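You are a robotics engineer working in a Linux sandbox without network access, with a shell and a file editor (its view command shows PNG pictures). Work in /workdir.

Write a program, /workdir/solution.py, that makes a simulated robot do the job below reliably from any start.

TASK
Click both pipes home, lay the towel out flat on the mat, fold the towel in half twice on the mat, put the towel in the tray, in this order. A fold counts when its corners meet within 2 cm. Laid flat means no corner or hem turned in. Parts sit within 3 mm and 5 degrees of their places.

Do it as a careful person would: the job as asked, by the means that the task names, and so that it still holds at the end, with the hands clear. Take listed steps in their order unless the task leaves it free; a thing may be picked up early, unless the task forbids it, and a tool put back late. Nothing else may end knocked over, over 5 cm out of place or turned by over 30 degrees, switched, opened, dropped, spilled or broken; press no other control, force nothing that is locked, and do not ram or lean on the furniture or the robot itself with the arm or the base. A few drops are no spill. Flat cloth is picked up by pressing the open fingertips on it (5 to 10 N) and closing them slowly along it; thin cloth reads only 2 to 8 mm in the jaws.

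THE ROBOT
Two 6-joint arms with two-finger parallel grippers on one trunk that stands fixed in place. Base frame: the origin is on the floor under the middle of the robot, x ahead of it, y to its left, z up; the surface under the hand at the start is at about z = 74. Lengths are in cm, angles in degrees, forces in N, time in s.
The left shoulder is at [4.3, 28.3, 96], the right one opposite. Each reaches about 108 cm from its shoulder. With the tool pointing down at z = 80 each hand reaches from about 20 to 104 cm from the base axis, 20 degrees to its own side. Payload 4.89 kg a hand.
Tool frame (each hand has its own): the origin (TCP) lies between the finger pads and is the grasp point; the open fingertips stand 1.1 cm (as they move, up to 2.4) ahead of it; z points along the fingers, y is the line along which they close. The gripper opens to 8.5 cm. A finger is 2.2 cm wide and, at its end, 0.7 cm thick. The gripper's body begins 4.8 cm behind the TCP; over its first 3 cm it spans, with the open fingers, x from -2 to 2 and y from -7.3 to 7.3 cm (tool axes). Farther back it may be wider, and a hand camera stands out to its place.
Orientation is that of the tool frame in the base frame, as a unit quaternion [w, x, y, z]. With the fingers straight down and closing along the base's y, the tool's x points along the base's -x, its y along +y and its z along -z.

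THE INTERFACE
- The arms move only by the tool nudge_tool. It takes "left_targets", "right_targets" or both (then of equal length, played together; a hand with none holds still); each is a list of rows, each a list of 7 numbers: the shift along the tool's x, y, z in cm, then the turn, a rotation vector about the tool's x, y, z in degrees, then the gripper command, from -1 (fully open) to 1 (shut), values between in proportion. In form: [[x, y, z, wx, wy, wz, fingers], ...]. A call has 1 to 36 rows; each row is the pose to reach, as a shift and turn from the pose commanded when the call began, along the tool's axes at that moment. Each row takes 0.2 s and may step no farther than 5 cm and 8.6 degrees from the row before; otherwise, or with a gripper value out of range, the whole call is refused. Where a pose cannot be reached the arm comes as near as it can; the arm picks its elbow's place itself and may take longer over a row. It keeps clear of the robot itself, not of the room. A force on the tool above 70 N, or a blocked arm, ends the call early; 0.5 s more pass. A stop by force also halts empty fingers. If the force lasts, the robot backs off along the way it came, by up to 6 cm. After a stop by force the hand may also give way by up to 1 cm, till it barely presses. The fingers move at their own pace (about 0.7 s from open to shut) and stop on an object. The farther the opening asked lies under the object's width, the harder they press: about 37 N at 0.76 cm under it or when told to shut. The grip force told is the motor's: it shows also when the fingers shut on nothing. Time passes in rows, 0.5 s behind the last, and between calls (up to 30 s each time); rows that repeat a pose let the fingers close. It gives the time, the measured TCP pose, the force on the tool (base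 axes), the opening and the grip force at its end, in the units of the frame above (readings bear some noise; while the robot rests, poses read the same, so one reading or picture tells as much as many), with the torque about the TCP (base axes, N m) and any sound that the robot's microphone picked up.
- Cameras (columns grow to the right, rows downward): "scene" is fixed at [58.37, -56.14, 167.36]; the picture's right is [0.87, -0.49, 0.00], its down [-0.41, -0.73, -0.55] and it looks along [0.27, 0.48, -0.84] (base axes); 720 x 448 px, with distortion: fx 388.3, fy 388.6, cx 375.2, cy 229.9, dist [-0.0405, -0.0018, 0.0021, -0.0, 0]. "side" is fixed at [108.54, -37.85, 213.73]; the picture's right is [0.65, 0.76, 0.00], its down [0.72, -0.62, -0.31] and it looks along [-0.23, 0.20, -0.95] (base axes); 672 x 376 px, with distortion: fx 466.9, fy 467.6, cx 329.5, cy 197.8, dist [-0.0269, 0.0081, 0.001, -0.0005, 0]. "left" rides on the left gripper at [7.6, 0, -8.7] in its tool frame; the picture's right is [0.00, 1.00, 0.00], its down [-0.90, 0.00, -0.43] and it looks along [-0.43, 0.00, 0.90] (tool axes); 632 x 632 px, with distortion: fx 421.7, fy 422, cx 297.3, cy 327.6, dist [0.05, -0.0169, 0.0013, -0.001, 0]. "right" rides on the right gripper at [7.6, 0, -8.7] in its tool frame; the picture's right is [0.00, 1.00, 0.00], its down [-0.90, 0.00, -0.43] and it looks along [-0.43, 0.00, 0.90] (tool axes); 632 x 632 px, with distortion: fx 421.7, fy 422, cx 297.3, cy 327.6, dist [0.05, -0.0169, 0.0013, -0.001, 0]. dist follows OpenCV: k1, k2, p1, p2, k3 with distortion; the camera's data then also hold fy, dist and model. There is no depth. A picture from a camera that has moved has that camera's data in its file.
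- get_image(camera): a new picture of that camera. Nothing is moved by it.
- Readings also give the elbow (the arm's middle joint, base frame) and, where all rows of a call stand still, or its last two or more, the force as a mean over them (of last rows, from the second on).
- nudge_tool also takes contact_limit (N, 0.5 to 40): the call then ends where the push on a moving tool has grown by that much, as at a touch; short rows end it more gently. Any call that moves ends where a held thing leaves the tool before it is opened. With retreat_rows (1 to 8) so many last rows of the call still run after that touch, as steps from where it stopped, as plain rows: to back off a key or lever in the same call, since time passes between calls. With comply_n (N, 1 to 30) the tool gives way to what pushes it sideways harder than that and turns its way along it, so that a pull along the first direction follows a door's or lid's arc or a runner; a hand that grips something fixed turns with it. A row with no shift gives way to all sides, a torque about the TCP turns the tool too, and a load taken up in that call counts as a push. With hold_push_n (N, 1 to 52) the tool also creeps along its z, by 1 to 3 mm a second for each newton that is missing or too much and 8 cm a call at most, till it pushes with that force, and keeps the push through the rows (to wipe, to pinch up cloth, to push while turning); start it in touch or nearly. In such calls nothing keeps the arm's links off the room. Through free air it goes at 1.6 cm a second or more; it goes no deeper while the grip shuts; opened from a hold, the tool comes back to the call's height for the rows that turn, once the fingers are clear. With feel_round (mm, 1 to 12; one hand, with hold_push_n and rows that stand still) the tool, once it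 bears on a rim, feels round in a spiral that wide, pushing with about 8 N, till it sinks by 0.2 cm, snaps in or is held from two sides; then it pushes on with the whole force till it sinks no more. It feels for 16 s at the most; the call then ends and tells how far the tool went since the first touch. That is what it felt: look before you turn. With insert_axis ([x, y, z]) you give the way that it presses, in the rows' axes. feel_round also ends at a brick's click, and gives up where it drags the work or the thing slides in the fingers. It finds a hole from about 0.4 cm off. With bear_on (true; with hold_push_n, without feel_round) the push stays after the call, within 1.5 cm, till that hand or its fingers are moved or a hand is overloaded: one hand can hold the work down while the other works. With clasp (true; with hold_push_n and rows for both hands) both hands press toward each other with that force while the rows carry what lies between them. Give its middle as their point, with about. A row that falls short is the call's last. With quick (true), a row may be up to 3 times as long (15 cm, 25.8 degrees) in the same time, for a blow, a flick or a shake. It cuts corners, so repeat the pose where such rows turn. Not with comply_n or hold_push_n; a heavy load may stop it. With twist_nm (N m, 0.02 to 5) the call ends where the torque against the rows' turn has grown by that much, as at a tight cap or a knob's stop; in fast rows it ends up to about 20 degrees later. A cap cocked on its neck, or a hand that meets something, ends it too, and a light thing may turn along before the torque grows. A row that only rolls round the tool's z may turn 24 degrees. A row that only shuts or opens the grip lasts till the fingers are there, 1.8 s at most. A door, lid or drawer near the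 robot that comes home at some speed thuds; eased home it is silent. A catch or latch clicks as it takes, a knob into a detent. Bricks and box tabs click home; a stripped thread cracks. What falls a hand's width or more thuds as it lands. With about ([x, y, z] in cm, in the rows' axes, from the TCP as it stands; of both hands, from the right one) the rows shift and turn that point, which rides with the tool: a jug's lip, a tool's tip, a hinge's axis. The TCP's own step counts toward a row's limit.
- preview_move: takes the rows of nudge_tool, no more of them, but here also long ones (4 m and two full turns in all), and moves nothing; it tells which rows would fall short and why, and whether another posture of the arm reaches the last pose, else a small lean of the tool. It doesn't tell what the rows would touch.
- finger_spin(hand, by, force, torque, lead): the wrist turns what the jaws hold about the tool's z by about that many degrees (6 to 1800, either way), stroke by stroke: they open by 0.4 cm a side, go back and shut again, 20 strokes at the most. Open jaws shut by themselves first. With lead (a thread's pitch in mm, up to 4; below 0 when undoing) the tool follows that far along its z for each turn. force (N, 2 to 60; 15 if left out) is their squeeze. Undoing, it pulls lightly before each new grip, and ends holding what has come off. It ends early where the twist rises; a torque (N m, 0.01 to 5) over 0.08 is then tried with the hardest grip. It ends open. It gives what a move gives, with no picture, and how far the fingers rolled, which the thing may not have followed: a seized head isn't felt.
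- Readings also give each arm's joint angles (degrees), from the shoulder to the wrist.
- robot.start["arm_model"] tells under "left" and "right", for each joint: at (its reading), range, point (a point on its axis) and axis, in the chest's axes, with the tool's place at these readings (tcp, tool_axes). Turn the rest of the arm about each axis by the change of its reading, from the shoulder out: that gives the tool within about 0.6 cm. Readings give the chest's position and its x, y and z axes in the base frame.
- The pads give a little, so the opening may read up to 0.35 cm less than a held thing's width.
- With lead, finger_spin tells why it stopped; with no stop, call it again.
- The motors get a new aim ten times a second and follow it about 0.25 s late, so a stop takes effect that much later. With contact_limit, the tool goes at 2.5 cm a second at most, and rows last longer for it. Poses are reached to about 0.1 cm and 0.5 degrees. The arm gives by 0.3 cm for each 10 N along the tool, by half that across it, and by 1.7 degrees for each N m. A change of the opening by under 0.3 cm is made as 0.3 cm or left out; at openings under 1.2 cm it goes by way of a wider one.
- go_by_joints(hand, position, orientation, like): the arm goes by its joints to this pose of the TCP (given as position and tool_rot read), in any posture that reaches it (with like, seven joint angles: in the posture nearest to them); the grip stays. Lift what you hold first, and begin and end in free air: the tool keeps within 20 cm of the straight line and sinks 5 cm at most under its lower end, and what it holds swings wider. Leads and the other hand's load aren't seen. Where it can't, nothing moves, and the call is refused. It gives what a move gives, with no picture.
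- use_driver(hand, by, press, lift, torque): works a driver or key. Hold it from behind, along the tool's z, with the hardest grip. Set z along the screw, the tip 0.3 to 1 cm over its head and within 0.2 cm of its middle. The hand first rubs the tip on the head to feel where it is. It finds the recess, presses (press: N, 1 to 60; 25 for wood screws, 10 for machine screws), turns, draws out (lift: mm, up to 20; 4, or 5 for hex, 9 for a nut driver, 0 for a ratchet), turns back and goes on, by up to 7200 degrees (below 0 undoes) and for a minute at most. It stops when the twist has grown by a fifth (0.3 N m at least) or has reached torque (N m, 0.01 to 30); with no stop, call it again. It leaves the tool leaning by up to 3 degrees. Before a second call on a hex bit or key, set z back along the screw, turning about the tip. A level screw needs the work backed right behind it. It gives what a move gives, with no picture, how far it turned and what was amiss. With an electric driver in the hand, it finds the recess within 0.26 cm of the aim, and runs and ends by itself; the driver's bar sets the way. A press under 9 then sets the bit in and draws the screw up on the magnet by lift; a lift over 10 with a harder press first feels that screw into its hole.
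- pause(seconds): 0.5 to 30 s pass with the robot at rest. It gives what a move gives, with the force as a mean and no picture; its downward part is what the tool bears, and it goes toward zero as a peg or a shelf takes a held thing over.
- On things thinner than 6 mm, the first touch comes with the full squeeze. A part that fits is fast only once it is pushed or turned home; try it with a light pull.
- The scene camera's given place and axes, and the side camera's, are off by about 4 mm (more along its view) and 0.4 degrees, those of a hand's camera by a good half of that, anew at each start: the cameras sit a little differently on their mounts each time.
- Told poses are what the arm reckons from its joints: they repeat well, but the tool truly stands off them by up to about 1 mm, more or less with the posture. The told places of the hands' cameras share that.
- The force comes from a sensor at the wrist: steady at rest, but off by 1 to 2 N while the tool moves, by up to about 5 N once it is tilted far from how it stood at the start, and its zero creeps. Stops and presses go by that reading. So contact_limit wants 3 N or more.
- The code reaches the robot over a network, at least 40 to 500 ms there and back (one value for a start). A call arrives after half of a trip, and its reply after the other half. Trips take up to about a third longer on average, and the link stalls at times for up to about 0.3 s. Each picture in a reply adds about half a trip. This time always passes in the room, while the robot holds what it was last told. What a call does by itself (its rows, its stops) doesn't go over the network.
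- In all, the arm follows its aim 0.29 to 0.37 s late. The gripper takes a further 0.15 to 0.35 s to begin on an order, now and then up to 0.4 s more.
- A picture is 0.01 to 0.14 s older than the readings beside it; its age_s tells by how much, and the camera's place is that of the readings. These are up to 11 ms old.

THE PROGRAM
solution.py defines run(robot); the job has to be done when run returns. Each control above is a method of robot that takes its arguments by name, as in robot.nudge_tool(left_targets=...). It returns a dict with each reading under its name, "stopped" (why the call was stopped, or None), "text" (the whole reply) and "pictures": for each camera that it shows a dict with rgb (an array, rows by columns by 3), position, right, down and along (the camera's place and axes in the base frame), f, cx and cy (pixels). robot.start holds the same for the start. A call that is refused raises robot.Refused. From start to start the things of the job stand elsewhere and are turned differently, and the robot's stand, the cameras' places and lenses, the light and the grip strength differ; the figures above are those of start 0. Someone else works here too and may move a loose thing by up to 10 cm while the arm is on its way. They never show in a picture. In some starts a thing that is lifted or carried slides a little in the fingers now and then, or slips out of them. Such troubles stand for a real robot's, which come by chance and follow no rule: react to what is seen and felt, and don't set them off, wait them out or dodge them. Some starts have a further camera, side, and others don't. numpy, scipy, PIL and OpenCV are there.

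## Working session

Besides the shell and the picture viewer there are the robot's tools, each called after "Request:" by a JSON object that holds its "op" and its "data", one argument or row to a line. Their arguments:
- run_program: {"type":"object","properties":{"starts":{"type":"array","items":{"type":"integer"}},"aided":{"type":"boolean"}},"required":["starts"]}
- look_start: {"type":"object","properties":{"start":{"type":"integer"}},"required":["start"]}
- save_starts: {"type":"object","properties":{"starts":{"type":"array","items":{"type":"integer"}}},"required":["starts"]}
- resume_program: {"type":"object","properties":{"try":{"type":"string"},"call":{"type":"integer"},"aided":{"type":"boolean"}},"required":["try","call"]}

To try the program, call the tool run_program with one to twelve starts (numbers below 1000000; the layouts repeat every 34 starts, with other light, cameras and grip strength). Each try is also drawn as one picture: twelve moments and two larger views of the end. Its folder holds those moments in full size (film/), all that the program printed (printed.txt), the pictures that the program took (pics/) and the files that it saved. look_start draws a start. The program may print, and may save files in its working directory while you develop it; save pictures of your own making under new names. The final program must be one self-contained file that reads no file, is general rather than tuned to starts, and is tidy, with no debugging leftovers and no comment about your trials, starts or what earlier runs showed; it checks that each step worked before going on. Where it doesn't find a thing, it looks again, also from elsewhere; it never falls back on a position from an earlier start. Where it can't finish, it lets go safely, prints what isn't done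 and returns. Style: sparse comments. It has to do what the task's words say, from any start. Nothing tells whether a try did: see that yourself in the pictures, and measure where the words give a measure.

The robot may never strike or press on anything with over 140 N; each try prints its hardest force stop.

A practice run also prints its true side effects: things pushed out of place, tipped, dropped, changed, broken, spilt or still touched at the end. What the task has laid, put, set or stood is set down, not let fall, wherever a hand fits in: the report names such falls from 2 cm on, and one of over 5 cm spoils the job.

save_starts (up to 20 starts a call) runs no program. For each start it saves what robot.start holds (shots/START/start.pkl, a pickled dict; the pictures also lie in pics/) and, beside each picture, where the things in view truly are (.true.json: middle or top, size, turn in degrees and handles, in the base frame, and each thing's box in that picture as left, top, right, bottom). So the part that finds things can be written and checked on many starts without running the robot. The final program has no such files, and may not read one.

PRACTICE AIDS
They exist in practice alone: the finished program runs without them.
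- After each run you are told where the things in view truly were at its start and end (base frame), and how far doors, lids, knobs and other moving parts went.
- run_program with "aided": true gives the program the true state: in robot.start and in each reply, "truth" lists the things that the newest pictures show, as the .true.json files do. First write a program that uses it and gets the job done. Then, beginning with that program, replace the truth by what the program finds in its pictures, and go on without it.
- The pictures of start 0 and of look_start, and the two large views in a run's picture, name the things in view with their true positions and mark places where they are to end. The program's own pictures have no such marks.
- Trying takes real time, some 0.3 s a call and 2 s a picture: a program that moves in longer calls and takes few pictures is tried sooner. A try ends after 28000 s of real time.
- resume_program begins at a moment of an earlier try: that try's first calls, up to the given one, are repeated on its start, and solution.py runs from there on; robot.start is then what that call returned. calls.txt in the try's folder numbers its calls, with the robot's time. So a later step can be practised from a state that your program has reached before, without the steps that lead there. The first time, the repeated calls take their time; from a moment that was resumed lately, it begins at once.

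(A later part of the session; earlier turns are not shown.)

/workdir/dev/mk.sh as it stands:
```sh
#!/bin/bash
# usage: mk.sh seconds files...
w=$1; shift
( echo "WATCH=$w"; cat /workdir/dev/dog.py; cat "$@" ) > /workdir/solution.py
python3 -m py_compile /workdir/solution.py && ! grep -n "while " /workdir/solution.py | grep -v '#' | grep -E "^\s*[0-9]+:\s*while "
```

```bash
cd /workdir; cat src/e_towel.py
```

```text
# ---------------------------------------------------------------- towel

HEAP, FLAT, STRIP, SQUARE, STOWED = range(5)


def pair(middle, z, angle, span, pitch=(0, 0), lean=0., gap=0.):
    """Two hands on a line square to `angle`, closing along `angle`, their fingers pointing `lean` degrees that way."""
    poses = {}
    for hand, inward in zip(HANDS, pitch):
        tip = at_height(middle + SIDE[hand] * heading(angle + 90) * span / 2, z)
        poses[hand] = Pose.down(tip, angle - 90 * SIDE[hand], inward, gap).but(lean=lean * heading(angle))
    return poses


def reachable(poses):
    return {hand: in_reach(hand, pose) for hand, pose in poses.items()}


class Folder(Worker):
    CORNER_GRIPS = ((1.7, 2.45, 2.7), (2.6, 3.6, 3.3), (1.9, 2.9, 3.5))
    INSET, RADIUS = 2.2, 12.0
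    EMPTY_HANDED = ((0, 0), (0, 12), (0, -12), (10, 0), (-10, 0))
    PAST_TOWEL = ((9, -14), (9, -22), (9, -6), (2, -14), (14, -14))

    def __init__(self, arms, eyes):
        super().__init__(arms, eyes)
        self.mat = self.brink = self.shape = self.basin = None
        self.stage, self.overhangs, self.released = HEAP, np.array([2.35, 1.9, 2.7]), np.zeros(2)
        self.tried = []

    # ---- looking

    def look_over(self, place, height=108, z=MAT + .2):
        arms = self.arms
        hand = 'left' if self.mat is None or place[1] > 12 else 'right'
        if self.eyes.dazzled(hand) and abs(place[1]) < 15:
            hand = OTHER[hand]
        arms.lift_clear(84)
        arms.move({hand: in_reach(hand, Pose.down(at_height(place - (4.5, 0), height))), OTHER[hand]: PARK[OTHER[hand]]}, rest=2)
        view = self.eyes.look(hand)
        if view and self.mat is None:
            self.mat = find_mat(view)
        return view and find_towel(view, z, self.basin, self.brink)

    def sight_brink(self):
        """Finds the table's front edge."""
        for offset in (0, -10, 10):
            if self.brink is None:
                pose = Pose.down(at_height(self.mat + (11 - MAT_SIZE / 2, offset), 100))
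                self.arms.move({'left': PARK['left'], 'right': pose}, rest=2)
                self.brink = find_brink(self.eyes.look('right'), self.mat)
        print('# brink', self.brink)
        if self.brink is None:
            raise GiveUp('the edge of the table is not in sight')

    def survey(self):
        """Finds the mat and the towel's outline; tells whether both are in sight."""
        first = np.array([79., 0.]) if self.mat is None else self.mat
        for offset in ((0, 0), (0, 30), (0, -25), (-12, 15), (10, 15), (0, 50)):
            shape = self.look_over(first + offset)
            for _ in range(2):
                if shape and not (shape.whole and length(shape.middle - shape.view.hand.tip[:2]) < 14):
                    shape = self.look_over(shape.middle + (2, 0), 104, MAT)
            if shape and self.mat is not None:
                self.shape = shape
                return True
        return False

    def measure(self, long, short, slack):
        """The towel's corners if it lies as a rectangle of this size, else None."""
        quad = self.shape.quad()
        sides, strays = sides_of(quad), self.shape.strays(quad)
        print('measure', np.round(quad, 1).tolist(), 'sides', np.round(sides, 1), 'diag', round(length(quad[0] - quad[2]), 1),
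              round(length(quad[1] - quad[3]), 1), 'strays', np.round(strays, 1), 'area', round(self.shape.area))
        wanted = np.array([long, short] * 2 if sides[0] > sides[1] else [short, long] * 2)
        return quad if np.abs(sides - wanted).max() < slack and max(strays) < slack else None

    def ready(self, long, short, slack):
        """The same, if it also lies on the mat with its long side ahead."""
        quad = self.measure(long, short, slack)
        if quad is None or np.abs(quad - self.mat).max() > MAT_SIZE / 2 - .5:
            return None
        ahead = quad[2] - quad[1]
        return quad if abs(length(ahead) - long) < slack and abs(angle_of(ahead)) < 30 else None

    # ---- handling cloth

    def holds(self, hands=HANDS):
        return all(self.arms.width(hand) > .08 for hand in hands)

    def press(self, poses, newtons, **options):
        """Sets the fingertips down and presses; tells whether they got there."""
        arms = self.arms
        arms.move(each(poses, shift=(0, 0, 5)), each(poses, shift=(0, 0, 1.8)), rest=0)
        if any(length(arms.pose[hand].tip - pose.raised(1.8).tip) > 2 for hand, pose in poses.items()):
            return False
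        for _ in range(2):
            arms.move(each(poses, shift=(0, 0, -1)), step=.5, rest=0, contact_limit=4)
            if all(arms.pose[hand].tip[2] < pose.tip[2] + 1 for hand, pose in poses.items()):
                break
        arms.push(poses, newtons, **options)
        return True

    def pinch(self, poses, newtons, way=np.zeros(2), tilt=0., lift=1.6 * UP):
        """Presses the open fingertips on the cloth and shuts them. With `way`, the finger on that side stays put
        and pins the cloth, while the hand tilts so that the other one sweeps every layer up from the mat."""
        arms = self.arms
        if not self.press(poses, newtons):
            return False
        gap = max(pose.gap for pose in poses.values())
        steps = [(g, gap - max(g, .6)) for g in [*np.arange(gap - .35, 1.25, -.35), 0, 0, 0, 0]]
        rows = {hand: [arms.pose[hand].but(gap=g, shift=at_height(shut / 2 * way, 0), lean=tilt * shut / (gap - .6) * way)
                       for g, shut in steps] for hand in poses}
        arms.play(rows, hold_push_n=newtons, insert_axis=arms.downward(poses))
        lifted = arms.move({hand: arms.pose[hand].but(shift=lift, gap=0) for hand in poses}, step=.9)
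        for hand in poses:
            arms.adopt(hand)
        arms.show('pinched')
        return lifted and self.holds(poses)

    def let_go(self, gap, hands=HANDS):
        """Opens the jaws and draws the fingers out along their length."""
        arms = self.arms
        arms.move({hand: arms.pose[hand].but(gap=gap) for hand in hands}, rest=1)
        arms.move(reachable({hand: arms.pose[hand].but(shift=-4.5 * arms.pose[hand].along) for hand in hands}), step=2.5, rest=0)

    def carry(self, *way, **options):
        arms, way, hand = self.arms, [reachable(poses) for poses in way], min(way[0])
        if not arms.move(*way, **options) and self.holds(way[0]):
            reached = np.argmin([length(poses[hand].tip - arms.pose[hand].tip) for poses in way])
            arms.move(*way[reached:], **options)
        arms.show('carried')
        return self.holds(way[0])

    def drag_down(self, start, travel, angle, span, pitch, leg, floor, lean):
        """Lowers the hanging cloth so that its hem touches first and is drawn out flat behind the hands."""
        course = ((0, leg + .3, 25), (.43, leg - 1.3, 25), (.67, .62 * leg, 28), (.86, 3.6, .85 * lean), (1, 1.4, lean))
        return self.carry(*[pair(start - share * travel * heading(angle), floor + rise, angle, span, pitch, slant)
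                            for share, rise, slant in course], step=2.2)

    def draw_across(self, hand):
        """Lifts the towel by one hand till it hangs free and draws it out across the mat."""
        arms, way = self.arms, np.array([0., SIDE[hand]])
        arms.lift_clear(84)
        arms.move({hand: in_reach(hand, arms.pose[hand].but(tip=at_height(arms.pose[hand].tip[:2], 104))),
                   OTHER[hand]: PARK[OTHER[hand]]}, step=3, rest=0)
        start = self.mat + (-1, 5) - 17 * way
        course = ((6, 41, 0), (0, 41, 0), (0, 37, 5), (14, 24, 15), (28, 10, 25), (36, 3.5, 25), (38, 1.8, 15))
        self.carry(*[{hand: Pose.down(at_height(start + ahead * way, MAT + rise), gap=0).but(lean=-lean * way)}
                     for ahead, rise, lean in course], step=3)
        self.released = arms.pose[hand].tip[:2]
        self.let_go(5, [hand])

    def put_down(self):
        """Lays down whatever the hands still hold of the towel."""
        arms = self.arms
        shut = [hand for hand in HANDS if arms.pose[hand].gap == 0]
        holding = [hand for hand in shut if self.holds([hand])]
        if empty := [hand for hand in shut if hand not in holding]:
            self.let_go(3, empty)
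        if len(holding) == 1 and arms.pose[holding[0]].tip[2] > MAT + 6:
            self.draw_across(holding[0])
        elif holding:
            low = {hand: arms.pose[hand].but(tip=at_height(arms.pose[hand].tip[:2], MAT + 1.5)) for hand in holding}
            arms.move(reachable(low), step=2, contact_limit=8)
            self.let_go(3, holding)

    # ---- laying out

    def corner_pose(self, hand, corner, grip=0):
        hem, side = corner.edge[hand], corner.edge[OTHER[hand]]
        from_hem, from_side, gap = self.CORNER_GRIPS[grip % len(self.CORNER_GRIPS)]
        tip = at_height(corner.at + from_hem * side + from_side * hem, TABLE + .2)
        yaw = angle_of(corner.inward(hand))
        options = [Pose.down(tip, yaw, pitch, gap) for pitch in range(22, 42, 3)]
        usable = [p for p in options if spare_reach(hand, p.raised(6)) > 1.5 and abs(yaw) < 115]
        return usable[0] if usable else None

    def sight_corner(self, hand, corner):
        """Hovers over the corner and finds it again from close by."""
        for _ in range(3):
            pose = self.corner_pose(hand, corner)
            if pose is None:
                return None
            side = corner.inward(hand)
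            hover = in_reach(hand, pose.but(shift=at_height(4 * side, 9), gap=WIDE, lean=-12 * side))
            self.arms.go(hand, hover)
            shape = find_towel(self.eyes.look(hand), TABLE + .3, self.basin, self.brink)
            alike = [c for c in (shape.corners() if shape else []) if c.edge[hand] @ corner.edge[hand] > .6]
            seen = min(alike, key=lambda c: length(c.at - corner.at), default=None)
            print(' corner', hand, corner.at.round(1), seen and (seen.at.round(1), round(angle_of(seen.edge[OTHER[hand]])), seen.run))
            if seen is None or length(seen.at - corner.at) > 5:
                return shape and shape.blunt_corner(corner)
            moved, corner = length(seen.at - corner.at), seen
            if moved < 1.5:
                break
        return corner

    def take_corner(self, hand, corner):
        """Pinches the corner, elsewhere and harder after each miss."""
        first = corner and corner.tucked and self.tried.count('spread') - 1
        for misses in range(3):
            corner = corner and self.sight_corner(hand, corner)
            pose = corner and self.corner_pose(hand, corner, first + misses)
            if not pose:
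                return False
            print('grip', hand, first + misses)
            if self.pinch({hand: pose}, 7 + 2 * misses):
                return True
        return False

    def open_pleat(self, hand, corner):
        """Holds the corner down while the other hand draws the hem tight."""
        arms, other = self.arms, OTHER[hand]
        hem, side = corner.edge[hand], corner.edge[other]
        spot = corner.at + 1.3 * side + hem
        held = arms.pose[other]
        out = lambda distance: in_reach(other, held.but(tip=at_height(spot + distance * hem, TABLE + 4)))
        if not self.press({hand: in_reach(hand, Pose.down(at_height(spot, TABLE + .1), angle_of(side), 0, 0))}, 7, bear_on=True):
            return
        arms.go(other, held.raised(2.5), out(TOWEL - 9.5), step=2, rest=0)
        arms.go(other, out(TOWEL - 2), step=.5, rest=0, contact_limit=3)
        arms.show('taut')
        arms.go(other, arms.pose[other].but(shift=at_height(-2 * hem, -1.5)), rest=0)
        arms.go(hand, arms.pose[hand].raised(3), step=1.5, rest=0)

    def hang(self, x, rise, pitch, span, splay=0.):
        """Both hands on the towel's near hem. Fingers that point apart turn its side edges outward."""
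        return {hand: Pose.down(at_height(self.mat + (x, SIDE[hand] * span / 2), MAT + rise), 0, pitch, 0).but(lean=(0, SIDE[hand] * splay))
                for hand in HANDS}

    def shake(self):
        here = dict(self.arms.pose)
        self.arms.play({hand: [pose.but(shift=(x, 0, 0)) for x in (-7, 7, -7, 7, -7, 0, 0)] for hand, pose in here.items()}, quick=True)
        self.arms.move(here, rows=12)

    def spread(self, corners, shaken):
        """Takes the towel by two neighbouring corners and draws it out on the mat."""
        arms = self.arms
        first, second = sorted(HANDS, key=lambda hand: -min(corners[hand].run[hand], 7) - .3 * corners[hand].at[0])
        arms.move({second: PARK[second], first: arms.pose[first].but(tip=at_height(
            corners[first].at + (-6, 12 * SIDE[first]), 94))}, rest=0)
        if not self.take_corner(first, corners[first]):
            return False
        corner = corners[second]
        if corner.run[second] < 5.5:
            corner = self.sight_corner(second, corner)
            if corner:
                self.open_pleat(second, corner)
        if not (self.holds([first]) and self.take_corner(second, corner) and self.holds()):
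            return False
        top, taut = TOWEL + 5.5, self.shape.area > .8 * TOWEL ** 2
        span = self.held_span() - .5 if taut else TOWEL - 9.6
        if self.held_span() < span:
            slack = (span - self.held_span()) / 2 * unit(arms.pose['left'].tip - arms.pose['right'].tip)
            if not arms.move({h: arms.pose[h].but(shift=SIDE[h] * slack + 2 * UP) for h in HANDS}, step=.5, contact_limit=8):
                return False
        if not self.carry(each(arms.pose, shift=(0, -2, 13)), self.hang(1, top, 30, span), step=3):
            return False
        if not taut:
            arms.move(reachable(self.hang(1, top, 30, span + 7)), step=.25, rest=0, contact_limit=3)
            span = self.held_span() - .8
        print('span', round(span, 1))
        if shaken and self.carry(self.hang(1, top, 30, span)):
            self.shake()
        return self.lay_down(span)

    def lay_down(self, span):
        """Draws the hanging towel out toward the robot; the hands close in as they land and part as they open."""
        arms = self.arms
        splay = float(np.clip(2.7 * (span - 16.5), 0, 13))
        course = ((13, 26, 30, span, splay), (-5.5, 8.7, 25, span, splay), (-11, 2.2, 25, span, splay),
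                  (-12.3, 1.1, 25, span - 1.6, .75 * splay), (-12.6, .6, 25, span - 3.2, .4 * splay))
        if not (self.carry(*[self.hang(19, TOWEL + rise, 35, span, splay) for rise in (5, 3)], step=3, rest=3)
                and self.carry(*[self.hang(*place) for place in course], step=2.2, rest=0)):
            return False
        arms.move(self.hang(-12.6, .2, 25, span - 4), step=.5, rest=0, contact_limit=3)
        arms.push(HANDS, 5)
        gaps = (1.3, 1.3, 1.65, 2, 2.35, 2.7, 3.05, 3.4)
        rows = {hand: [arms.pose[hand].but(gap=gap, shift=(0, SIDE[hand] * (.55 * gap + back), 0))
                       for gap, back in zip(gaps, np.linspace(0, 1.7, len(gaps)))] for hand in HANDS}
< truncated lines 284-355 >
...t) - 90) / 15, p) for rank, p in self.shape.neighbours()
                  if all(self.corner_pose(hand, p[hand]) for hand in HANDS)]
        if self.shape.area > .8 * TOWEL ** 2:
            ranked = [(np.inf, self.shape.near_corners())]
        rank, corners = max(ranked, key=lambda item: item[0], default=(0, None))
        tips = self.shape.tips()
        across = tips[0][0] - tips[1][0]
        print('# lay out', len(self.tried), 'rank', np.round(rank), 'area', round(self.shape.area), 'across', across.round())
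        if rank > 18 and self.tried[-7:] != ['spread'] * 7:
            self.tried.append('spread')
            self.spread(corners, len(self.tried) > 1)
        elif across[1] > 33 and self.shape.area < .55 * TOWEL ** 2 and self.tried[-1:] != ['triangle']:
            self.tried.append('triangle')
            self.lay_triangle(tips)
        else:
            self.tried.append('pull')
            self.pull_out(*max(tips, key=lambda tip: length(tip[0] - self.released)))

    # ---- folding

    def lies_as(self, quad):
        """Whether the outline near the right hand is still where it was."""
        view, near = self.eyes.look('right'), self.arms.pose['right'].tip[:2]
        border = [(a + share * (b - a), left_of(unit(b - a))) for a, b in zip(quad, np.roll(quad, -1, 0))
                  for share in np.linspace(.1, .9, 17)]
        wrong = [view.sample(view.shows[colour], [at_height(point + depth * inward, MAT) for point, inward in border
                                                 if length(point - near) < 12] or [at_height(near, MAT)])
                 for colour, depth in (('mat', 1), ('white', -1.2))]
        print('lies_as', [(int(np.nansum(w)), int(np.isfinite(w).sum())) for w in wrong])
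        return np.nansum(wrong) <= .1 * np.isfinite(wrong).sum()

    def approach(self, quad, poses):
        wide = {hand: pose.but(shift=at_height(4 * unit(pose.tip[:2] - poses[OTHER[hand]].tip[:2]), 13)) for hand, pose in poses.items()}
        self.arms.move(reachable(wide), reachable(each(poses, shift=(0, 0, 6))))
        return self.lies_as(quad)

    def held_span(self):
        return length(self.arms.pose['left'].tip - self.arms.pose['right'].tip)

    def fold_once(self, quad):
        """Pinches the middle line, lifts it till both halves hang and lays them down as a strip that points ahead."""
        left, right = (quad[0] + quad[3]) / 2, (quad[1] + quad[2]) / 2
        middle, angle, gap = (left + right) / 2, angle_of(left - right) - 90.5, 4
        poses = pair(middle, MAT + .1, angle, length(left - right) - 4, gap=gap)
        if not (self.approach(quad, poses) and self.pinch(poses, 7)):
            return
        span, leg = self.held_span(), (TOWEL - gap) / 2
        start = self.mat + (-1.7, -16.5)
        turning = [pair(middle + share * (start - middle), MAT + leg + 3, angle - share * (90 + angle), span, lean=28 * share)
                   for share in np.linspace(0, 1, 5)]
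        if self.carry(*turning, step=2.2, rest=2) and self.drag_down(start, 20, -90, span, (0, 0), leg, MAT, 42):
            self.let_go(1.5)

    def slide(self, spot, way, goal):
        """Presses on the strip and slides it, turning `way` square to the table's edge."""
        arms = self.arms
        if not self.press({'right': Pose.down(at_height(spot, MAT + .2), angle_of(way), 0, 6)}, 4):
            return
        slid = Pose.down(at_height(goal, arms.pose['right'].tip[2]), angle_of(self.brink[1]), 0, 6)
        arms.go('right', slid, step=.7, hold_push_n=4, insert_axis=arms.downward(['right']))
        arms.go('right', arms.pose['right'].raised(2), step=1, rest=0)

    def slide_to_brink(self, quad):
        """Slides the strip till its near end stands out over the table's front edge."""
        self.sight_brink()
        (brink, inward), way = self.brink, left_of(unit(quad[1] - quad[0]))
        spot = quad[:2].mean(0) + 9 * way
        self.arms.go('right', Pose.down(at_height(spot, MAT + 10), angle_of(way), 0, 6))
        if self.lies_as(quad):
            self.slide(spot, way, spot + (9 - self.overhangs[0] - (spot - brink) @ inward) * inward)

    def overhanging(self):
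        """The corners of the strip if it lies ready at the table's edge, else None."""
        quad, (brink, inward) = self.measure(TOWEL - self.overhangs[0] - BRINK_MARGIN, TOWEL / 2, 1.3), self.brink
        return None if quad is None or np.abs((quad[:2] - brink) @ inward).max() > BRINK_MARGIN + .6 else quad

    def take_end(self, middle, span):
        """Lifts the drooping end with the lower fingers, shuts on both layers and turns the hands upright."""
        arms, inward = self.arms, self.brink[1]

        def lower_finger(ahead, rise, gap, lean=68):
            ahead, rise = np.array([ahead, rise]) + gap / 2 * heading(lean)
            return pair(middle + ahead * inward, TABLE + rise, angle_of(inward), span, (22, 18), lean, gap)

        apart = pair(middle, 92, angle_of(inward), 36, (20, 20), 0, 5)
        arms.move(apart, lower_finger(-7, 6, 5, 45), lower_finger(-5, -2.9, 5), rest=0)
        arms.move(lower_finger(-.55, -2.9, 5), step=1, rest=0, contact_limit=5)
        arms.show('at brink')
        course = ((-.65, -1.4, 4), (-1.2, .1, 3), (-1, .9, 2.4), (-.3, .9, 2), (-.3, .9, 0))
        arms.move(*[lower_finger(*place) for place in course], rows=3, rest=3)
        arms.show('pinched')
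        self.eyes.look('left')
        if self.holds():
            return self.carry(lower_finger(2.3, 4, 0, 50), lower_finger(7, 8, 0, 20), step=1.8, rest=0)
        arms.move(lower_finger(-.3, .9, 3), lower_finger(-5, .9, 3), lower_finger(-6, 12, 4, 30), apart)
        arms.move({'left': PARK['left'], 'right': Pose.down(at_height(middle + 7 * inward, MAT + 10), angle_of(inward), 0, 6)})
        self.slide(middle + 7 * inward, inward, middle + (7 + self.overhangs[0] - self.overhangs[1]) * inward)
        self.overhangs = np.roll(self.overhangs, -1)
        return False

    def fold_again(self, quad):
        """Takes the overhanging end of the strip and lays it over onto the far end, again if it lands amiss."""
        (brink, inward), near, corner = self.brink, quad[:2].mean(0), quad[2]
        way, across = unit(quad[2:].mean(0) - near), unit(quad[3] - quad[2])
        span, radius = length(quad[0] - quad[1]) - 2 * self.INSET, self.RADIUS
        if not self.take_end(near - (near - brink) @ inward * inward, span):
            return

        def over(elevation, lean):
            ahead, rise = radius * heading(elevation) if elevation else (radius + .5, 2)
            middle = corner + (ahead - TOWEL / 2) * way + (self.INSET + .2 + span / 2) * across
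            return pair(middle, MAT + rise, angle_of(across) - 90, span, (24, 14), lean)

        for tries_left in (1, 0):
            if not self.carry(over(83, 0), step=1.8):
                return
            corner = self.corner_near(self.eyes.look('right'), corner, way, across)
            if not self.carry(over(50, -6), over(29, -10), over(0, -12), step=1.5):
                return
            view = self.eyes.look('right')
            overshoot = self.overshoot(view, self.corner_near(view, corner, way, across), way, across)
            print('# excess', round(overshoot, 2), 'radius', round(radius, 2), 'back', round(radius, 2))
            if abs(overshoot) < 1 or not tries_left:
                break
            self.carry(over(29, -10), over(50, -6), step=1.8, rest=0)
            radius -= float(np.clip(overshoot, -2, 2))
        self.unhand(way, 3)

    def corner_near(self, view, corner, way, across):
        corner = corner - way * self.edge_shift(view, corner, across, -way, np.arange(1.5, 5, .4))
        return corner + across * self.edge_shift(view, corner, -way, across, np.arange(.7, 2.3, .3))

    def overshoot(self, view, corner, way, across):
        """How far the flap reaches past the far corner, by the blue line that crosses its middle."""
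        offsets, found = np.arange(-3.5, 3.5, .05), []
        for distance in np.arange(1.5, 5, .5):
            places = [at_height(corner + (offset - TOWEL / 4) * way + distance * across, MAT + 1.1) for offset in offsets]
            blueness = view.sample(view.tint[..., 1], places)
            blueness = gaussian_filter1d(np.nan_to_num(blueness - np.median(blueness[np.isfinite(blueness)])), 4)
            if blueness.max() > .05:
                found.append(offsets[blueness.argmax()] - .5)
        print('# line', np.round(found, 1))
        return float(np.median(found)) if len(found) > 3 and np.std(found) < .6 else 0.

    def unhand(self, way, gap):
        """Opens the jaws toward `way`, so that the hem between them falls flat on that side."""
        arms = self.arms
        arms.move(each(arms.pose, gap=gap, shift=at_height((gap / 2 - .3) * way, 0)), rows=4, rest=2)
        arms.move(*[reachable(each(arms.pose, shift=at_height(ahead * way, rise))) for ahead, rise in ((.5, 2.5), (-2, 9))], step=1.5, rest=0)

    def edge_shift(self, view, corner, along, inward, distances):
        """How far an edge has moved inward, close to its corner."""
        depths, shifts = np.arange(-3.5, 3, .05), []
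        for distance in distances:
            places = [at_height(corner + distance * along + depth * inward, MAT + .5) for depth in depths]
            cloth = view.sample(view.shows['white'] | view.shows['blue'], places)
            first = np.argmax(cloth == 1)
            if first > 3 and cloth[first - 3] == 0:
                shifts.append(depths[first])
        print('# shift', np.round(shifts, 1))
        return float(np.median(shifts)) if len(shifts) > 2 else 0.

    def top_offset(self, quad):
        """How far the top layer's free corner lies from the outline's."""
        middle, angle, shown = self.shape.view.cross(quad.mean(0), MAT + .6)
        offset = middle + TOWEL / 4 * (heading(angle) - heading(angle + 90)) - quad[2]
        print('# top', offset.round(1), angle, round(shown, 2))
        return length(offset) if shown > .88 else 0 if self.shape.burnt > .3 else np.inf

    # ---- putting away

    def sight_basin(self, offsets):
        """Finds the tray's basin by its two pipes."""
        arms = self.arms
        for offset in offsets:
            pose = Pose.down(at_height(self.basin[0] + offset, 101), gap=arms.pose['right'].gap)
            arms.move({'left': PARK['left'], 'right': in_reach('right', pose)}, step=3, rest=2)
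            view = self.eyes.look('right')
            basin = view.basin()
            print('# basin', basin and np.round([*basin[0], basin[1]], 1))
            if basin:
                self.basin = basin
                return view
        raise GiveUp('the tray is not in sight')

    def over_basin(self, across, rise, lean=0., gap=0., ahead=2.8):
        middle, angle = self.basin
        tip = at_height(middle + ahead * heading(angle) + across * heading(angle + 90), TRAY_FLOOR + rise)
        return {'right': Pose.down(tip, angle, 0, gap).but(lean=lean * heading(angle + 90))}

    def tray_unmoved(self):
        middle, angle = self.basin
        pipe = middle + SOCKETS_TO_BASIN * heading(angle) - SOCKET_SPACING / 2 * heading(angle + 90)
        return nearest(self.eyes.look('right').pipes(), pipe, 1.2) is not None

    def stow(self, quad):
        """Takes the folded towel by its open side and lays it in the tray; tells whether it got there."""
        arms, over, depth, gap = self.arms, self.over_basin, 4.8, 5.5
        self.sight_basin(self.EMPTY_HANDED)
        ahead = unit(quad[2] - quad[1])
        way, leg = left_of(ahead), TOWEL / 2 - depth + .5
        grip = Pose.down(at_height(quad[1:3].mean(0) + 3 * ahead + (depth - gap / 2) * way, MAT + .1), angle_of(ahead), 0, gap).but(lean=4 * way)
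        arms.go('right', in_reach('right', grip.raised(14)), in_reach('right', grip.raised(8)))
        if not (self.lies_as(quad) and self.pinch({'right': grip}, 12, way, 4, at_height(2 * way, 4))
                and self.carry({'right': arms.pose['right'].but(shift=at_height(5 * way, 15))}, step=2.2, rest=0)):
            return False
        for looks_left in (2, 1, 0):
            if not self.carry(over(8, 19), over(8, leg + 7), step=2.5, rest=3):
                return False
            if not looks_left or self.tray_unmoved():
                break
            self.sight_basin(self.PAST_TOWEL)
        self.carry(over(8, leg + .5, 5), over(4.5, leg - 1, 15), over(1, .62 * leg, 20), over(-2.4, 3, 15), over(-3.3, 1.8, 10), step=1.5)
        arms.move(over(-3.3, 1.8, 10, 6), rest=3)
        arms.move(over(-3.8, 5, 10, 6), over(-3.8, 10, 5, 6), step=1.5, rest=0)
        self.smooth_down()
        return True

    def smooth_down(self):
        """Strokes the pinched side of the towel outward and presses its corners down."""
        arms, over = self.arms, self.over_basin
        arms.move(over(1, 7, ahead=4.6), over(1, 1.2, ahead=4.6), step=2, rest=0)
        arms.move(over(-6.5, 1.1, ahead=5), step=1.2, rest=0)
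        arms.move(over(-6.5, 0, ahead=5), step=.4, rest=0, contact_limit=4)
        arms.move(over(-6.5, 7, ahead=5), step=2, rest=0)

    def lies_in_tray(self):
        view = self.sight_basin(self.EMPTY_HANDED)
        basin, angle = self.basin
        middle, _, shown = view.cross(basin, TRAY_FLOOR + .6)
        offset = np.abs([(middle - basin) @ heading(angle + side) for side in (0, 90)])
        print('# in tray', offset.round(1), round(shown, 2))
        return self.eyes.dazzled('right') or (shown > .8 and offset.max() < 4)

    # ---- the steps in their order

    def advance(self):
        """Does the next step for the towel as it is seen to lie; starts over where a step has come undone."""
        if self.stage >= STRIP and (quad := self.ready(TOWEL / 2, TOWEL / 2, 2.2)) is not None and self.top_offset(quad) < 2.2:
            self.stage = SQUARE
            if self.stow(quad) and self.lies_in_tray():
                self.stage = STOWED
        elif self.stage >= FLAT and (quad := self.ready(TOWEL, TOWEL / 2, 1.6)) is not None:
            self.stage = STRIP
            self.slide_to_brink(quad)
        elif self.stage >= STRIP and self.brink and (quad := self.overhanging()) is not None:
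            self.fold_again(quad)
        elif (quad := self.smooth()) is not None:
            self.stage = FLAT
            self.fold_once(quad)
        else:
            self.stage = HEAP
            self.lay_out()

    def run(self, basin):
        self.basin, unseen = basin, 0
        for _ in range(18):
            if self.survey():
                self.advance()
            elif self.stage == SQUARE and (unseen := unseen + 1) < 4:
                self.pull_out(self.basin[0], heading(120 * unseen), TRAY_FLOOR + .2)
            else:
                raise GiveUp('the towel or the mat is not in sight')
            if self.stage == STOWED:
                return
            self.put_down()
        raise GiveUp('the towel does not come to lie as it should')
```

Request:
{"op": "resume_program", "data": {
  "try": "110_start190",
  "call": 141,
  "aided": true
}}

```text
start 190: the program did not end by itself; ended at 292 s after 0 calls; force stops 0; side effects: wick is still touched; picture: runs/111_start190/film.png
truly, at the start (base frame, cm): overflow pipe middle [95.2, -25.3, 76.6], turned -160.0 degrees; overflow pipe middle [97.6, -31.9, 76.6], turned -160.0 degrees; towel middle [77.6, 34.7, 75.7], its own corners [[74.4, 43.0, 74.1], [81.9, 38.4, 74.1], [79.9, 20.9, 74.5], [66.4, 36.3, 74.2]], 32% lying open; mat top [79.0, 1.7, 74.3], turned -90.0 degrees; wet tray top [73.1, -32.8, 74.4], turned -90.0 degrees
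truly, at the end (base frame, cm): overflow pipe middle [87.1, -27.7, 76.4], turned -160.0 degrees; overflow pipe middle [87.1, -37.7, 76.4], turned -160.0 degrees; towel middle [73.8, -24.8, 87.5], its own corners [[79.4, -25.1, 92.1], [79.8, -25.5, 92.5], [79.6, -25.9, 92.8], [79.7, -25.3, 91.1]], 10% lying open; mat top [79.0, 1.7, 74.3], turned -90.0 degrees; wet tray top [73.2, -32.8, 74.4], turned -90.0 degrees; tray middle [76.1, -32.8, 75.4], turned -90.0 degrees; pipe holder middle [96.4, -28.6, 74.8], turned -70.0 degrees; leaflet middle [114.8, -30.7, 87.3], turned -82.0 degrees
WATCHDOG
```

```bash
cd /workdir; ls runs | tail -3; grep -h '#R' runs/111_*/log.txt runs/111_*/printed.txt 2>/dev/null
```

```text
110_start189
110_start190
111_start190
```

```bash
cd /workdir; cat dev/dog.py; cat dev/x.sh; cat runs/111_start190/printed.txt | tail; tail -5 runs/111_start190/calls.txt; ls runs/111_start190; tail -30 solution.py | head -12; grep -n WATCHDOG -B12 -A6 solution.py
```

```text
import os, threading
def _bark():
    say('WATCHDOG', flush=True); os._exit(3)
_dog = threading.Timer(WATCH, _bark); _dog.daemon = True; _dog.start()
import builtins
_log = open('log.txt', 'w', buffering=1)
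say = builtins.print
def print(*a, **k): builtins.print(*a, file=_log)
#!/bin/bash
cd /workdir; dev/mk.sh ${2:-1500} src/[a-y]_*.py dev/hook.py dev/x_common.py $1
WATCHDOG
137 283.0 s nudge_tool
138 285.1 s nudge_tool
139 287.7 s nudge_tool
140 291.8 s nudge_tool
141 292.2 s get_image
calls.txt
film
film.png
log.txt
pics
printed.txt
solution.py
    if 'hold_push_n' in o and len(next(iter(rows.values()))) > 6:
        odd = [l for l in self.reply['text'].split('\n') if not l.startswith(('left_', 'right_', 'clock', 'chest')) and l.strip()]
        print('   PUSHROWS', len(next(iter(rows.values()))), 'dt', round(self.reply['clock'] - t0, 1), {h: (np.round(self.actual(h).tip - p[-1].tip, 2).tolist(), self.width(h), self.force(h).tolist()) for h, p in rows.items()}, odd)
    if not ok and 'as much as was asked' not in str(self.reply['stopped']): print('   NOT ARRIVED', self.reply['clock'], self.reply['stopped'], {h: np.round(self.actual(h).tip - p[-1].tip, 1).tolist() for h, p in rows.items()})
    if not ok and not self.reply["stopped"]: print("   TEXT", self.reply["text"][:400].replace("\n", " | "))
    if self.reply.get('heard'): print('   HEARD', self.reply['clock'], self.reply['heard'])
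    return ok
Arms.play = _play2
def tell(f, tag):
    r = f.arms.robot.get_image(camera='right')
    C = next((np.array(t['own_corners']) for t in r.get('truth', []) if t['name'] == 'towel'), None)
    print('#R', tag, C is not None and (C.tolist(), round(max(length(a - b) for a, b in combinations(C, 2)), 2)), 'w', f.arms.width('right'))
1-WATCH=300
2-import os, threading
3-def _bark():
4:    say('WATCHDOG', flush=True); os._exit(3)
5-_dog = threading.Timer(WATCH, _bark); _dog.daemon = True; _dog.start()
6-import builtins
7-_log = open('log.txt', 'w', buffering=1)
8-say = builtins.print
9-def print(*a, **k): builtins.print(*a, file=_log)
10-"""Click two pipes into a tray, lay out a towel, fold it twice and put it in the tray. Lengths in cm."""
```

```bash
cd /workdir; dev/x.sh dev/x13.py 700; head -1 solution.py
```

```text
WATCH=700
```

Request:
{"op": "resume_program", "data": {
  "try": "110_start190",
  "call": 141,
  "aided": true
}}

```text
start 190: the program ran to its end; ended at 312 s after 11 calls; force stops 0; side effects: none; picture: runs/112_start190/film.png
truly, at the start (base frame, cm): overflow pipe middle [95.2, -25.3, 76.6], turned -160.0 degrees; overflow pipe middle [97.6, -31.9, 76.6], turned -160.0 degrees; towel middle [77.6, 34.7, 75.7], its own corners [[74.4, 43.0, 74.1], [81.9, 38.4, 74.1], [79.9, 20.9, 74.5], [66.4, 36.3, 74.2]], 32% lying open; mat top [79.0, 1.7, 74.3], turned -90.0 degrees; wet tray top [73.1, -32.8, 74.4], turned -90.0 degrees
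truly, at the end (base frame, cm): overflow pipe middle [87.1, -27.7, 76.4], turned -160.0 degrees; overflow pipe middle [87.1, -37.7, 76.4], turned -160.0 degrees; towel middle [73.5, -33.3, 75.0], its own corners [[79.3, -38.5, 74.6], [79.4, -41.4, 74.5], [79.0, -41.7, 74.5], [79.6, -40.2, 74.5]], 26% lying open; mat top [79.0, 1.7, 74.3], turned -90.0 degrees; wet tray top [73.2, -32.8, 74.4], turned -90.0 degrees; tray middle [76.1, -32.8, 75.4], turned -90.0 degrees; pipe holder middle [96.4, -28.6, 74.8], turned -70.0 degrees; leaflet middle [114.8, -30.7, 87.3], turned -82.0 degrees
```

```bash
cd /workdir; grep -h '#R' runs/112_*/log.txt
```

```text
#R held ([[79.4, -25.1, 92.1], [79.8, -25.5, 92.5], [79.6, -25.9, 92.8], [79.7, -25.3, 91.1]], 1.81) w 0.94
#R down ([[79.5, -36.5, 76.8], [79.8, -37.0, 77.0], [79.6, -37.4, 77.2], [79.8, -36.6, 75.7]], 1.71) w 0.94
#R released ([[79.2, -39.1, 74.7], [79.5, -39.9, 75.3], [79.2, -40.3, 76.0], [79.3, -40.0, 74.5]], 1.77) w 6.01
#R stroked {'down': [[-2.4, 3, 15], [-3.3, 1.8, 10]], 'open': [[-3.3, 1.8, 10, 6]], 'away': [[-3.8, 5, 10, 6], [-3.8, 10, 5, 6]], 'stroke': [-1.5, 1.7]} ([[79.3, -38.5, 74.6], [79.4, -41.4, 74.5], [79.0, -41.7, 74.5], [79.6, -40.2, 74.5]], 3.22) w 0.0
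```

```bash
cd /workdir; ls runs/112_start190/pics | tail; cat dev/mont.py; ls runs/110_start188/pics | tail -5; tail -22 runs/110_start188/calls.txt; ls -d runs/10[0-9]_* | tr '\n' ' '; grep -h '#R' runs/10[0-9]_*/log.txt | cut -c1-220 | tail -40
```

```text
176_right.json
176_right.png
177_right.json
177_right.png
179_right.json
179_right.png
182_right.json
182_right.png
188_right.json
188_right.png
import cv2,sys,numpy as np
def mont(files,cols,w,out,labels=None):
    ims=[]
    for i,f in enumerate(files):
        im=cv2.imread(f) if isinstance(f,str) else f
        if im is None: continue
        im=cv2.resize(im,(w,int(im.shape[0]*w/im.shape[1])),interpolation=cv2.INTER_AREA)
        if labels is not None: cv2.putText(im,str(labels[i]),(4,16),0,0.5,(0,255,255),1)
        ims.append(im)
    h=max(i.shape[0] for i in ims)
    ims=[np.pad(i,((0,h-i.shape[0]),(0,0),(0,0))) for i in ims]
    while len(ims)%cols: ims.append(np.zeros_like(ims[0]))
    cv2.imwrite(out,np.vstack([np.hstack(ims[i:i+cols]) for i in range(0,len(ims),cols)]))
if __name__=='__main__':
    out,cols,w=sys.argv[1],int(sys.argv[2]),int(sys.argv[3])
    fs=sys.argv[4:]
    mont(fs,cols,w,out,[ '/'.join(f.split('/')[-3::2]).replace('.png','') for f in fs])
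171_right.png
181_right.json
181_right.png
183_right.json
183_right.png
129 260.0 s get_image
130 263.5 s nudge_tool
131 263.6 s get_image
132 265.0 s nudge_tool
133 267.0 s nudge_tool
134 268.4 s nudge_tool
135 272.5 s nudge_tool
136 274.5 s nudge_tool
137 276.9 s nudge_tool
138 280.9 s nudge_tool
139 281.1 s get_image
140 285.8 s nudge_tool
141 288.2 s nudge_tool
142 290.4 s nudge_tool
143 292.4 s nudge_tool
144 294.6 s nudge_tool
145 296.1 s nudge_tool
146 297.8 s nudge_tool
147 300.6 s nudge_tool
148 300.8 s get_image
149 303.5 s nudge_tool
150 303.6 s get_image
runs/100_start167 runs/100_start168 runs/100_start169 runs/100_start170 runs/100_start171 runs/100_start172 runs/100_start173 runs/100_start174 runs/100_start175 runs/100_start176 runs/100_start177 runs/100_start178 runs/101_start175 runs/102_start174 runs/103_start175 runs/104_start175 runs/105_start175 runs/106_start175 runs/107_start174 runs/108_start147 runs/108_start151 runs/108_start155 runs/108_start157 runs/108_start159 runs/108_start165 runs/108_start167 runs/108_start171 runs/108_start172 runs/108_start174 runs/108_start175 runs/108_start177 runs/109_start147 runs/109_start151 runs/109_start155 runs/109_start157 runs/109_start159 runs/109_start165 runs/109_start167 runs/109_start171 runs/109_start172 runs/109_start174 runs/109_start175 runs/109_start177 #R spread0 z 74.7 D [28.7, 28.5, 25.7, 28.9, 40.5, 38.5] [0.8 1.2] 88.3
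#R spread1 z 75.5 D [23.6, 23.9, 26.1, 29.4, 39.0, 33.4] [1.7 1.6] 160.6
#R spread2 z 74.8 D [28.5, 25.9, 25.1, 28.6, 39.9, 36.4] [2.6 3.3] 235.5
#R spread0 z 74.8 D [28.7, 29.3, 29.1, 26.6, 40.8, 39.6] [1.5 2.2] 77.4
#R spread1 z 75.0 D [29.3, 28.6, 27.0, 28.8, 41.1, 39.3] [0.7 1.1] 140.3
#R spread2 z 74.8 D [29.3, 27.0, 28.2, 27.9, 41.1, 38.4] [1.1 1.5] 196.3
#R FLAT z 74.8 D [29.7, 29.1, 29.2, 29.4, 41.4, 41.6] [0.4 0.2] 225.4
#R spread0 z 74.8 D [28.2, 29.0, 29.4, 28.8, 42.1, 39.4] [0.6 0.3] 84.3
#R FLAT z 74.9 D [28.9, 29.6, 29.7, 29.6, 42.2, 41.1] [0.4 0.4] 100.8
#R spread0 z 74.7 D [28.6, 29.5, 28.7, 29.0, 42.0, 39.8] [0.5 0.4] 85.6
#R FLAT z 74.7 D [29.5, 29.7, 29.5, 29.7, 42.0, 41.8] [0.5 0.3] 100.1
#R spread0 z 74.7 D [28.1, 29.0, 28.5, 29.3, 41.6, 39.6] [0.5 0.6] 82.0
#R FLAT z 74.7 D [29.4, 29.7, 29.1, 29.7, 41.7, 41.7] [0.4 0.2] 98.2
#R spread0 z 74.7 D [28.9, 29.6, 28.5, 28.5, 42.0, 39.6] [0.5 0.4] 78.4
#R FLAT z 74.7 D [29.5, 29.8, 29.3, 29.7, 42.1, 41.6] [0.4 0.3] 91.9
#R spread0 z 74.8 D [28.5, 29.5, 29.0, 28.7, 42.0, 39.8] [0.8 0.8] 80.3
#R FLAT z 74.8 D [28.9, 29.7, 29.4, 29.4, 42.0, 41.0] [0.4 0.5] 95.5
#R spread0 z 74.9 D [28.7, 29.0, 28.6, 29.4, 41.6, 40.2] [0.5 0.7] 85.8
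#R FLAT z 74.7 D [29.5, 29.6, 29.3, 29.7, 41.8, 41.7] [0.4 0.3] 102.6
#R spread0 z 74.7 D [28.5, 29.1, 28.7, 29.2, 41.9, 39.8] [0.5 0.3] 88.2
#R FLAT z 74.7 D [29.2, 29.6, 29.3, 29.6, 41.9, 41.3] [0.5 0.2] 105.4
#R spread0 z 74.7 D [28.8, 28.9, 27.6, 28.6, 41.8, 38.7] [1.5 0.5] 87.9
#R FLAT z 74.7 D [29.4, 29.5, 29.0, 29.6, 42.0, 41.2] [0.4 0.4] 115.9
#R spread0 z 74.7 D [28.7, 29.0, 28.8, 29.2, 41.6, 40.2] [0.7 0.9] 117.8
#R FLAT z 74.7 D [28.7, 29.0, 28.8, 29.2, 41.6, 40.2] [0.7 0.9] 117.8
#R spread0 z 74.7 D [28.6, 29.3, 28.1, 29.3, 41.5, 40.0] [0.7 0.6] 86.2
#R FLAT z 74.7 D [29.3, 29.6, 28.8, 29.7, 41.7, 41.3] [0.5 0.5] 100.6
#R spread0 z 74.8 D [28.8, 29.1, 28.3, 29.3, 41.9, 39.8] [0.7 0.7] 92.6
#R FLAT z 74.7 D [29.4, 29.7, 29.1, 29.7, 42.0, 41.4] [0.4 0.6] 109.1
#R spread0 z 74.7 D [28.9, 28.9, 28.3, 29.2, 41.8, 39.7] [0.6 0.3] 75.7
#R FLAT z 74.7 D [29.6, 29.8, 29.3, 29.8, 41.9, 41.9] [0.4 0.2] 89.5
#R spread0 z 74.7 D [28.9, 28.3, 28.3, 29.0, 40.9, 40.0] [1.  0.2] 85.8
#R FLAT z 74.6 D [29.1, 29.2, 29.1, 29.7, 41.6, 41.3] [0.5 0.2] 113.6
#R spread0 z 74.4 D [28.9, 29.2, 28.5, 22.0, 36.7, 39.7] [0.8 0.4] 96.7
#R spread0 z 74.7 D [28.7, 29.1, 27.7, 27.1, 41.6, 38.0] [1.5 0.2] 89.2
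#R FLAT z 74.7 D [29.4, 29.8, 29.1, 28.0, 41.4, 40.7] [0.8 0.4] 103.9
#R spread0 z 74.7 D [29.0, 27.6, 28.1, 29.4, 40.5, 40.1] [0.8 0.2] 75.8
#R FLAT z 74.7 D [29.0, 27.6, 28.1, 29.4, 40.5, 40.1] [0.8 0.2] 75.8
#R spread0 z 74.7 D [29.1, 29.2, 25.1, 29.5, 40.8, 39.0] [0.9 0.7] 96.3
#R FLAT z 74.7 D [29.6, 29.6, 28.4, 29.7, 41.7, 41.2] [0.5 0.4] 110.2
```

```bash
cd /workdir; ls runs/112_start190/pics | grep png | tail -6; python3 dev/mont.py /tmp/m.png 2 632 runs/112_start190/pics/{177,179,182,188}_right.png; cat dev/v.sh; cat dev/x8.py | head -40; ls dev/variant; sed -n 1,140p src/a_motion.py
```

```text
176_right.png
177_right.png
179_right.png
182_right.png
188_right.png
#!/bin/bash
cd /workdir; dev/l.sh "$@" | grep -v -e measure -e lies_as -e '^reach' -e 'TRUTH [0-9.]* leaflet' -e 'TRUTH [0-9.]* tray' | sed -e 's/TRUTH [0-9.]* towel/T/' -e 's/; leaflet.*//' -e 's/; tray.*//' -e 's/; wet.*//'
def stow_v(self, quad, fwd=1., course=None, hang=0., depth=4.8, gap=5.5, end=None, top=8):
    arms, over = self.arms, self.over_basin
    ahead = unit(quad[2] - quad[1])
    way, leg = left_of(ahead), TOWEL / 2 - depth + .5
    grip = Pose.down(at_height(quad[1:3].mean(0) + fwd * ahead + (depth - gap / 2) * way, MAT + .1), angle_of(ahead), 0, gap).but(lean=4 * way)
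    arms.go('right', in_reach('right', grip.raised(14)), in_reach('right', grip.raised(8)))
    self.basin = (self.basin[0] + (fwd - 1, 0), 0.)
    self.pinch({'right': grip}, 12, way, 4, at_height(2 * way, 4))
    self.carry({'right': arms.pose['right'].but(shift=at_height(5 * way, 15), lean=hang * way)}, step=2.2, rest=0)
    self.carry(over(top, 19, hang), over(top, leg + 7, hang), step=2.5, rest=3); rel(self, 'hang')
    course = course or ((8, leg + .5, 5), (4.5, leg - 1, 15), (1, .62 * leg, 20), (-2.4, 3, 15), (-3.3, 1.8, 10))
    self.carry(*[over(*c) for c in course], step=1.5); rel(self, 'down')
    a, r, l = course[-1]
    arms.move(over(a, r, l, 6), rest=3)
    arms.move(over(a - .5, 5, l, 6), over(a - .5, 10, 5, 6), step=1.5, rest=0)
    self.sight_basin(self.EMPTY_HANDED); rel(self, 'end')
def rel(f, tag):
    C = truth(f)
    if C is not None: say(tag, 'D', round(max(length(a - b) for a in C for b in C), 1), 'c3', C[3].tolist(), (C[:3] - C[3]).round(1).tolist())
leg = 10.2
VARIANTS = [
  dict(),
  dict(hang=-35, top=10, course=((10, leg + .5, -35), (6.5, leg - 1, -30), (2, .62 * leg, -15), (-2.2, 3, 0), (-3.3, 1.8, 5))),
  dict(fwd=3.),
  dict(fwd=3., hang=-35, top=10, course=((10, leg + .5, -35), (6.5, leg - 1, -30), (2, .62 * leg, -15), (-2.2, 3, 0), (-3.3, 1.8, 5))),
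]
def run(robot):
    v = variant() % len(VARIANTS)
    arms, eyes, f = setup(robot); say('V', v); rel(f, 'start')
    stow_v(f, f.shape.quad(), **VARIANTS[v])
dev/variant
"""Click two pipes into a tray, lay out a towel, fold it twice and put it in the tray. Lengths in cm."""
from itertools import combinations

import cv2
import numpy as np
from scipy.ndimage import gaussian_filter1d, maximum_filter1d, minimum_filter1d
from scipy.optimize import least_squares
from scipy.spatial.transform import Rotation

HANDS = ('left', 'right')
SIDE = {'left': 1, 'right': -1}
OTHER = {'left': 'right', 'right': 'left'}
UP = np.array([0., 0., 1.])
TIP = 2.4
WIDE = 8.5

TABLE = 74.0
MAT = TABLE + .3
TRAY_FLOOR, TRAY_RIM = TABLE + .4, TABLE + 2.8
PIPE_RADIUS, PIPE_BORE, PIPE_LENGTH, PIPE_TOP = 1.1, .85, 4., TABLE + 4.6
SOCKET_RADIUS, SOCKET_TOP, SOCKET_SPACING = 1.4, TABLE + 2.1, 10.
SOCKETS_TO_BASIN = 13.9
TOWEL, MAT_SIZE = 29., 39.


class GiveUp(Exception):
    pass


# ---------------------------------------------------------------- geometry

def length(v):
    return float(np.linalg.norm(v))


def unit(v):
    return np.asarray(v, float) / max(length(v), 1e-9)


def heading(degrees):
    return np.array([np.cos(np.radians(degrees)), np.sin(np.radians(degrees))])


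def angle_of(v):
    return float(np.degrees(np.arctan2(v[1], v[0])))


def wrap(degrees, period=360):
    return (degrees + period / 2) % period - period / 2


def left_of(v):
    return np.array([-v[1], v[0]])


def at_height(xy, z):
    return np.array([xy[0], xy[1], z], float)


def nearest(places, to, within):
    best = min(places, key=lambda p: length(p - to), default=None)
    return best if best is not None and length(best - to) < within else None


class Pose:
    """Where the shut fingertips would be, how the tool is turned, and the opening."""

    def __init__(self, tip, turn, gap):
        self.tip, self.turn, self.gap = np.array(tip, float), turn, float(gap)

    @staticmethod
    def down(tip, yaw=0., pitch=0., gap=WIDE):
        return Pose(tip, Rotation.from_euler('yz', [180 - pitch, yaw], degrees=True), gap)

    @staticmethod
    def read(reply, hand):
        w, x, y, z = reply[hand + '_tool_rot']
        turn = Rotation.from_quat([x, y, z, w])
        return Pose(reply[hand + '_position'] + turn.apply([0, 0, TIP]), turn, reply[hand + '_width'])

    def but(self, shift=(0, 0, 0), lean=(0, 0), tip=None, gap=None):
        """The same pose shifted, or with the fingers pointing `lean` degrees along a level direction."""
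        tilt = Rotation.from_rotvec([lean[1], -lean[0], 0], degrees=True)
        tip = self.tip if tip is None else np.array(tip, float)
        return Pose(tip + shift, tilt * self.turn, self.gap if gap is None else gap)

    def raised(self, by):
        return self.but(shift=(0, 0, by))

    def towards(self, other, share):
        turn = Rotation.from_rotvec((other.turn * self.turn.inv()).as_rotvec() * share) * self.turn
        return Pose(self.tip + (other.tip - self.tip) * share, turn, self.gap + (other.gap - self.gap) * share)

    @property
    def along(self):
        return self.turn.apply([0, 0, 1])

    @property
    def tcp(self):
        return self.tip - TIP * self.along


def each(poses, **changes):
    return {hand: pose.but(**changes) for hand, pose in poses.items()}


def arm_base(hand):
    return np.array([6., 42. * SIDE[hand], 96.])


def spare_reach(hand, pose):
    """How much farther the arm could stretch at this pose."""
    wrist = pose.tcp - 24.2 * pose.along - arm_base(hand)
    offset = 13.4 * SIDE[hand]
    swing = np.degrees(np.arcsin(np.clip(offset / length(wrist[:2]), -1, 1)))
    across = np.cross(UP, at_height(heading(angle_of(wrist) + swing), 0))
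    return 81.7 - length(wrist + offset * across - 10 * unit(np.cross(pose.along, across)))


def in_reach(hand, pose):
    """The pose, with the fingers pointing outward as far as the reach calls for."""
    outward = unit(pose.tip[:2] - arm_base(hand)[:2])
    options = [pose.but(lean=extra * outward) for extra in range(0, 50, 2)]
    return next((p for p in options if spare_reach(hand, p) >= 1.5), options[-1])


# ---------------------------------------------------------------- arms

class Arms:
    """Moves the hands through poses given in the base frame."""

    def __init__(self, robot):
        self.robot, self.reply = robot, robot.start
        self.pose = {hand: self.actual(hand) for hand in HANDS}
        self.clicks = 0

    def actual(self, hand):
        return Pose.read(self.reply, hand)

    def width(self, hand):
```

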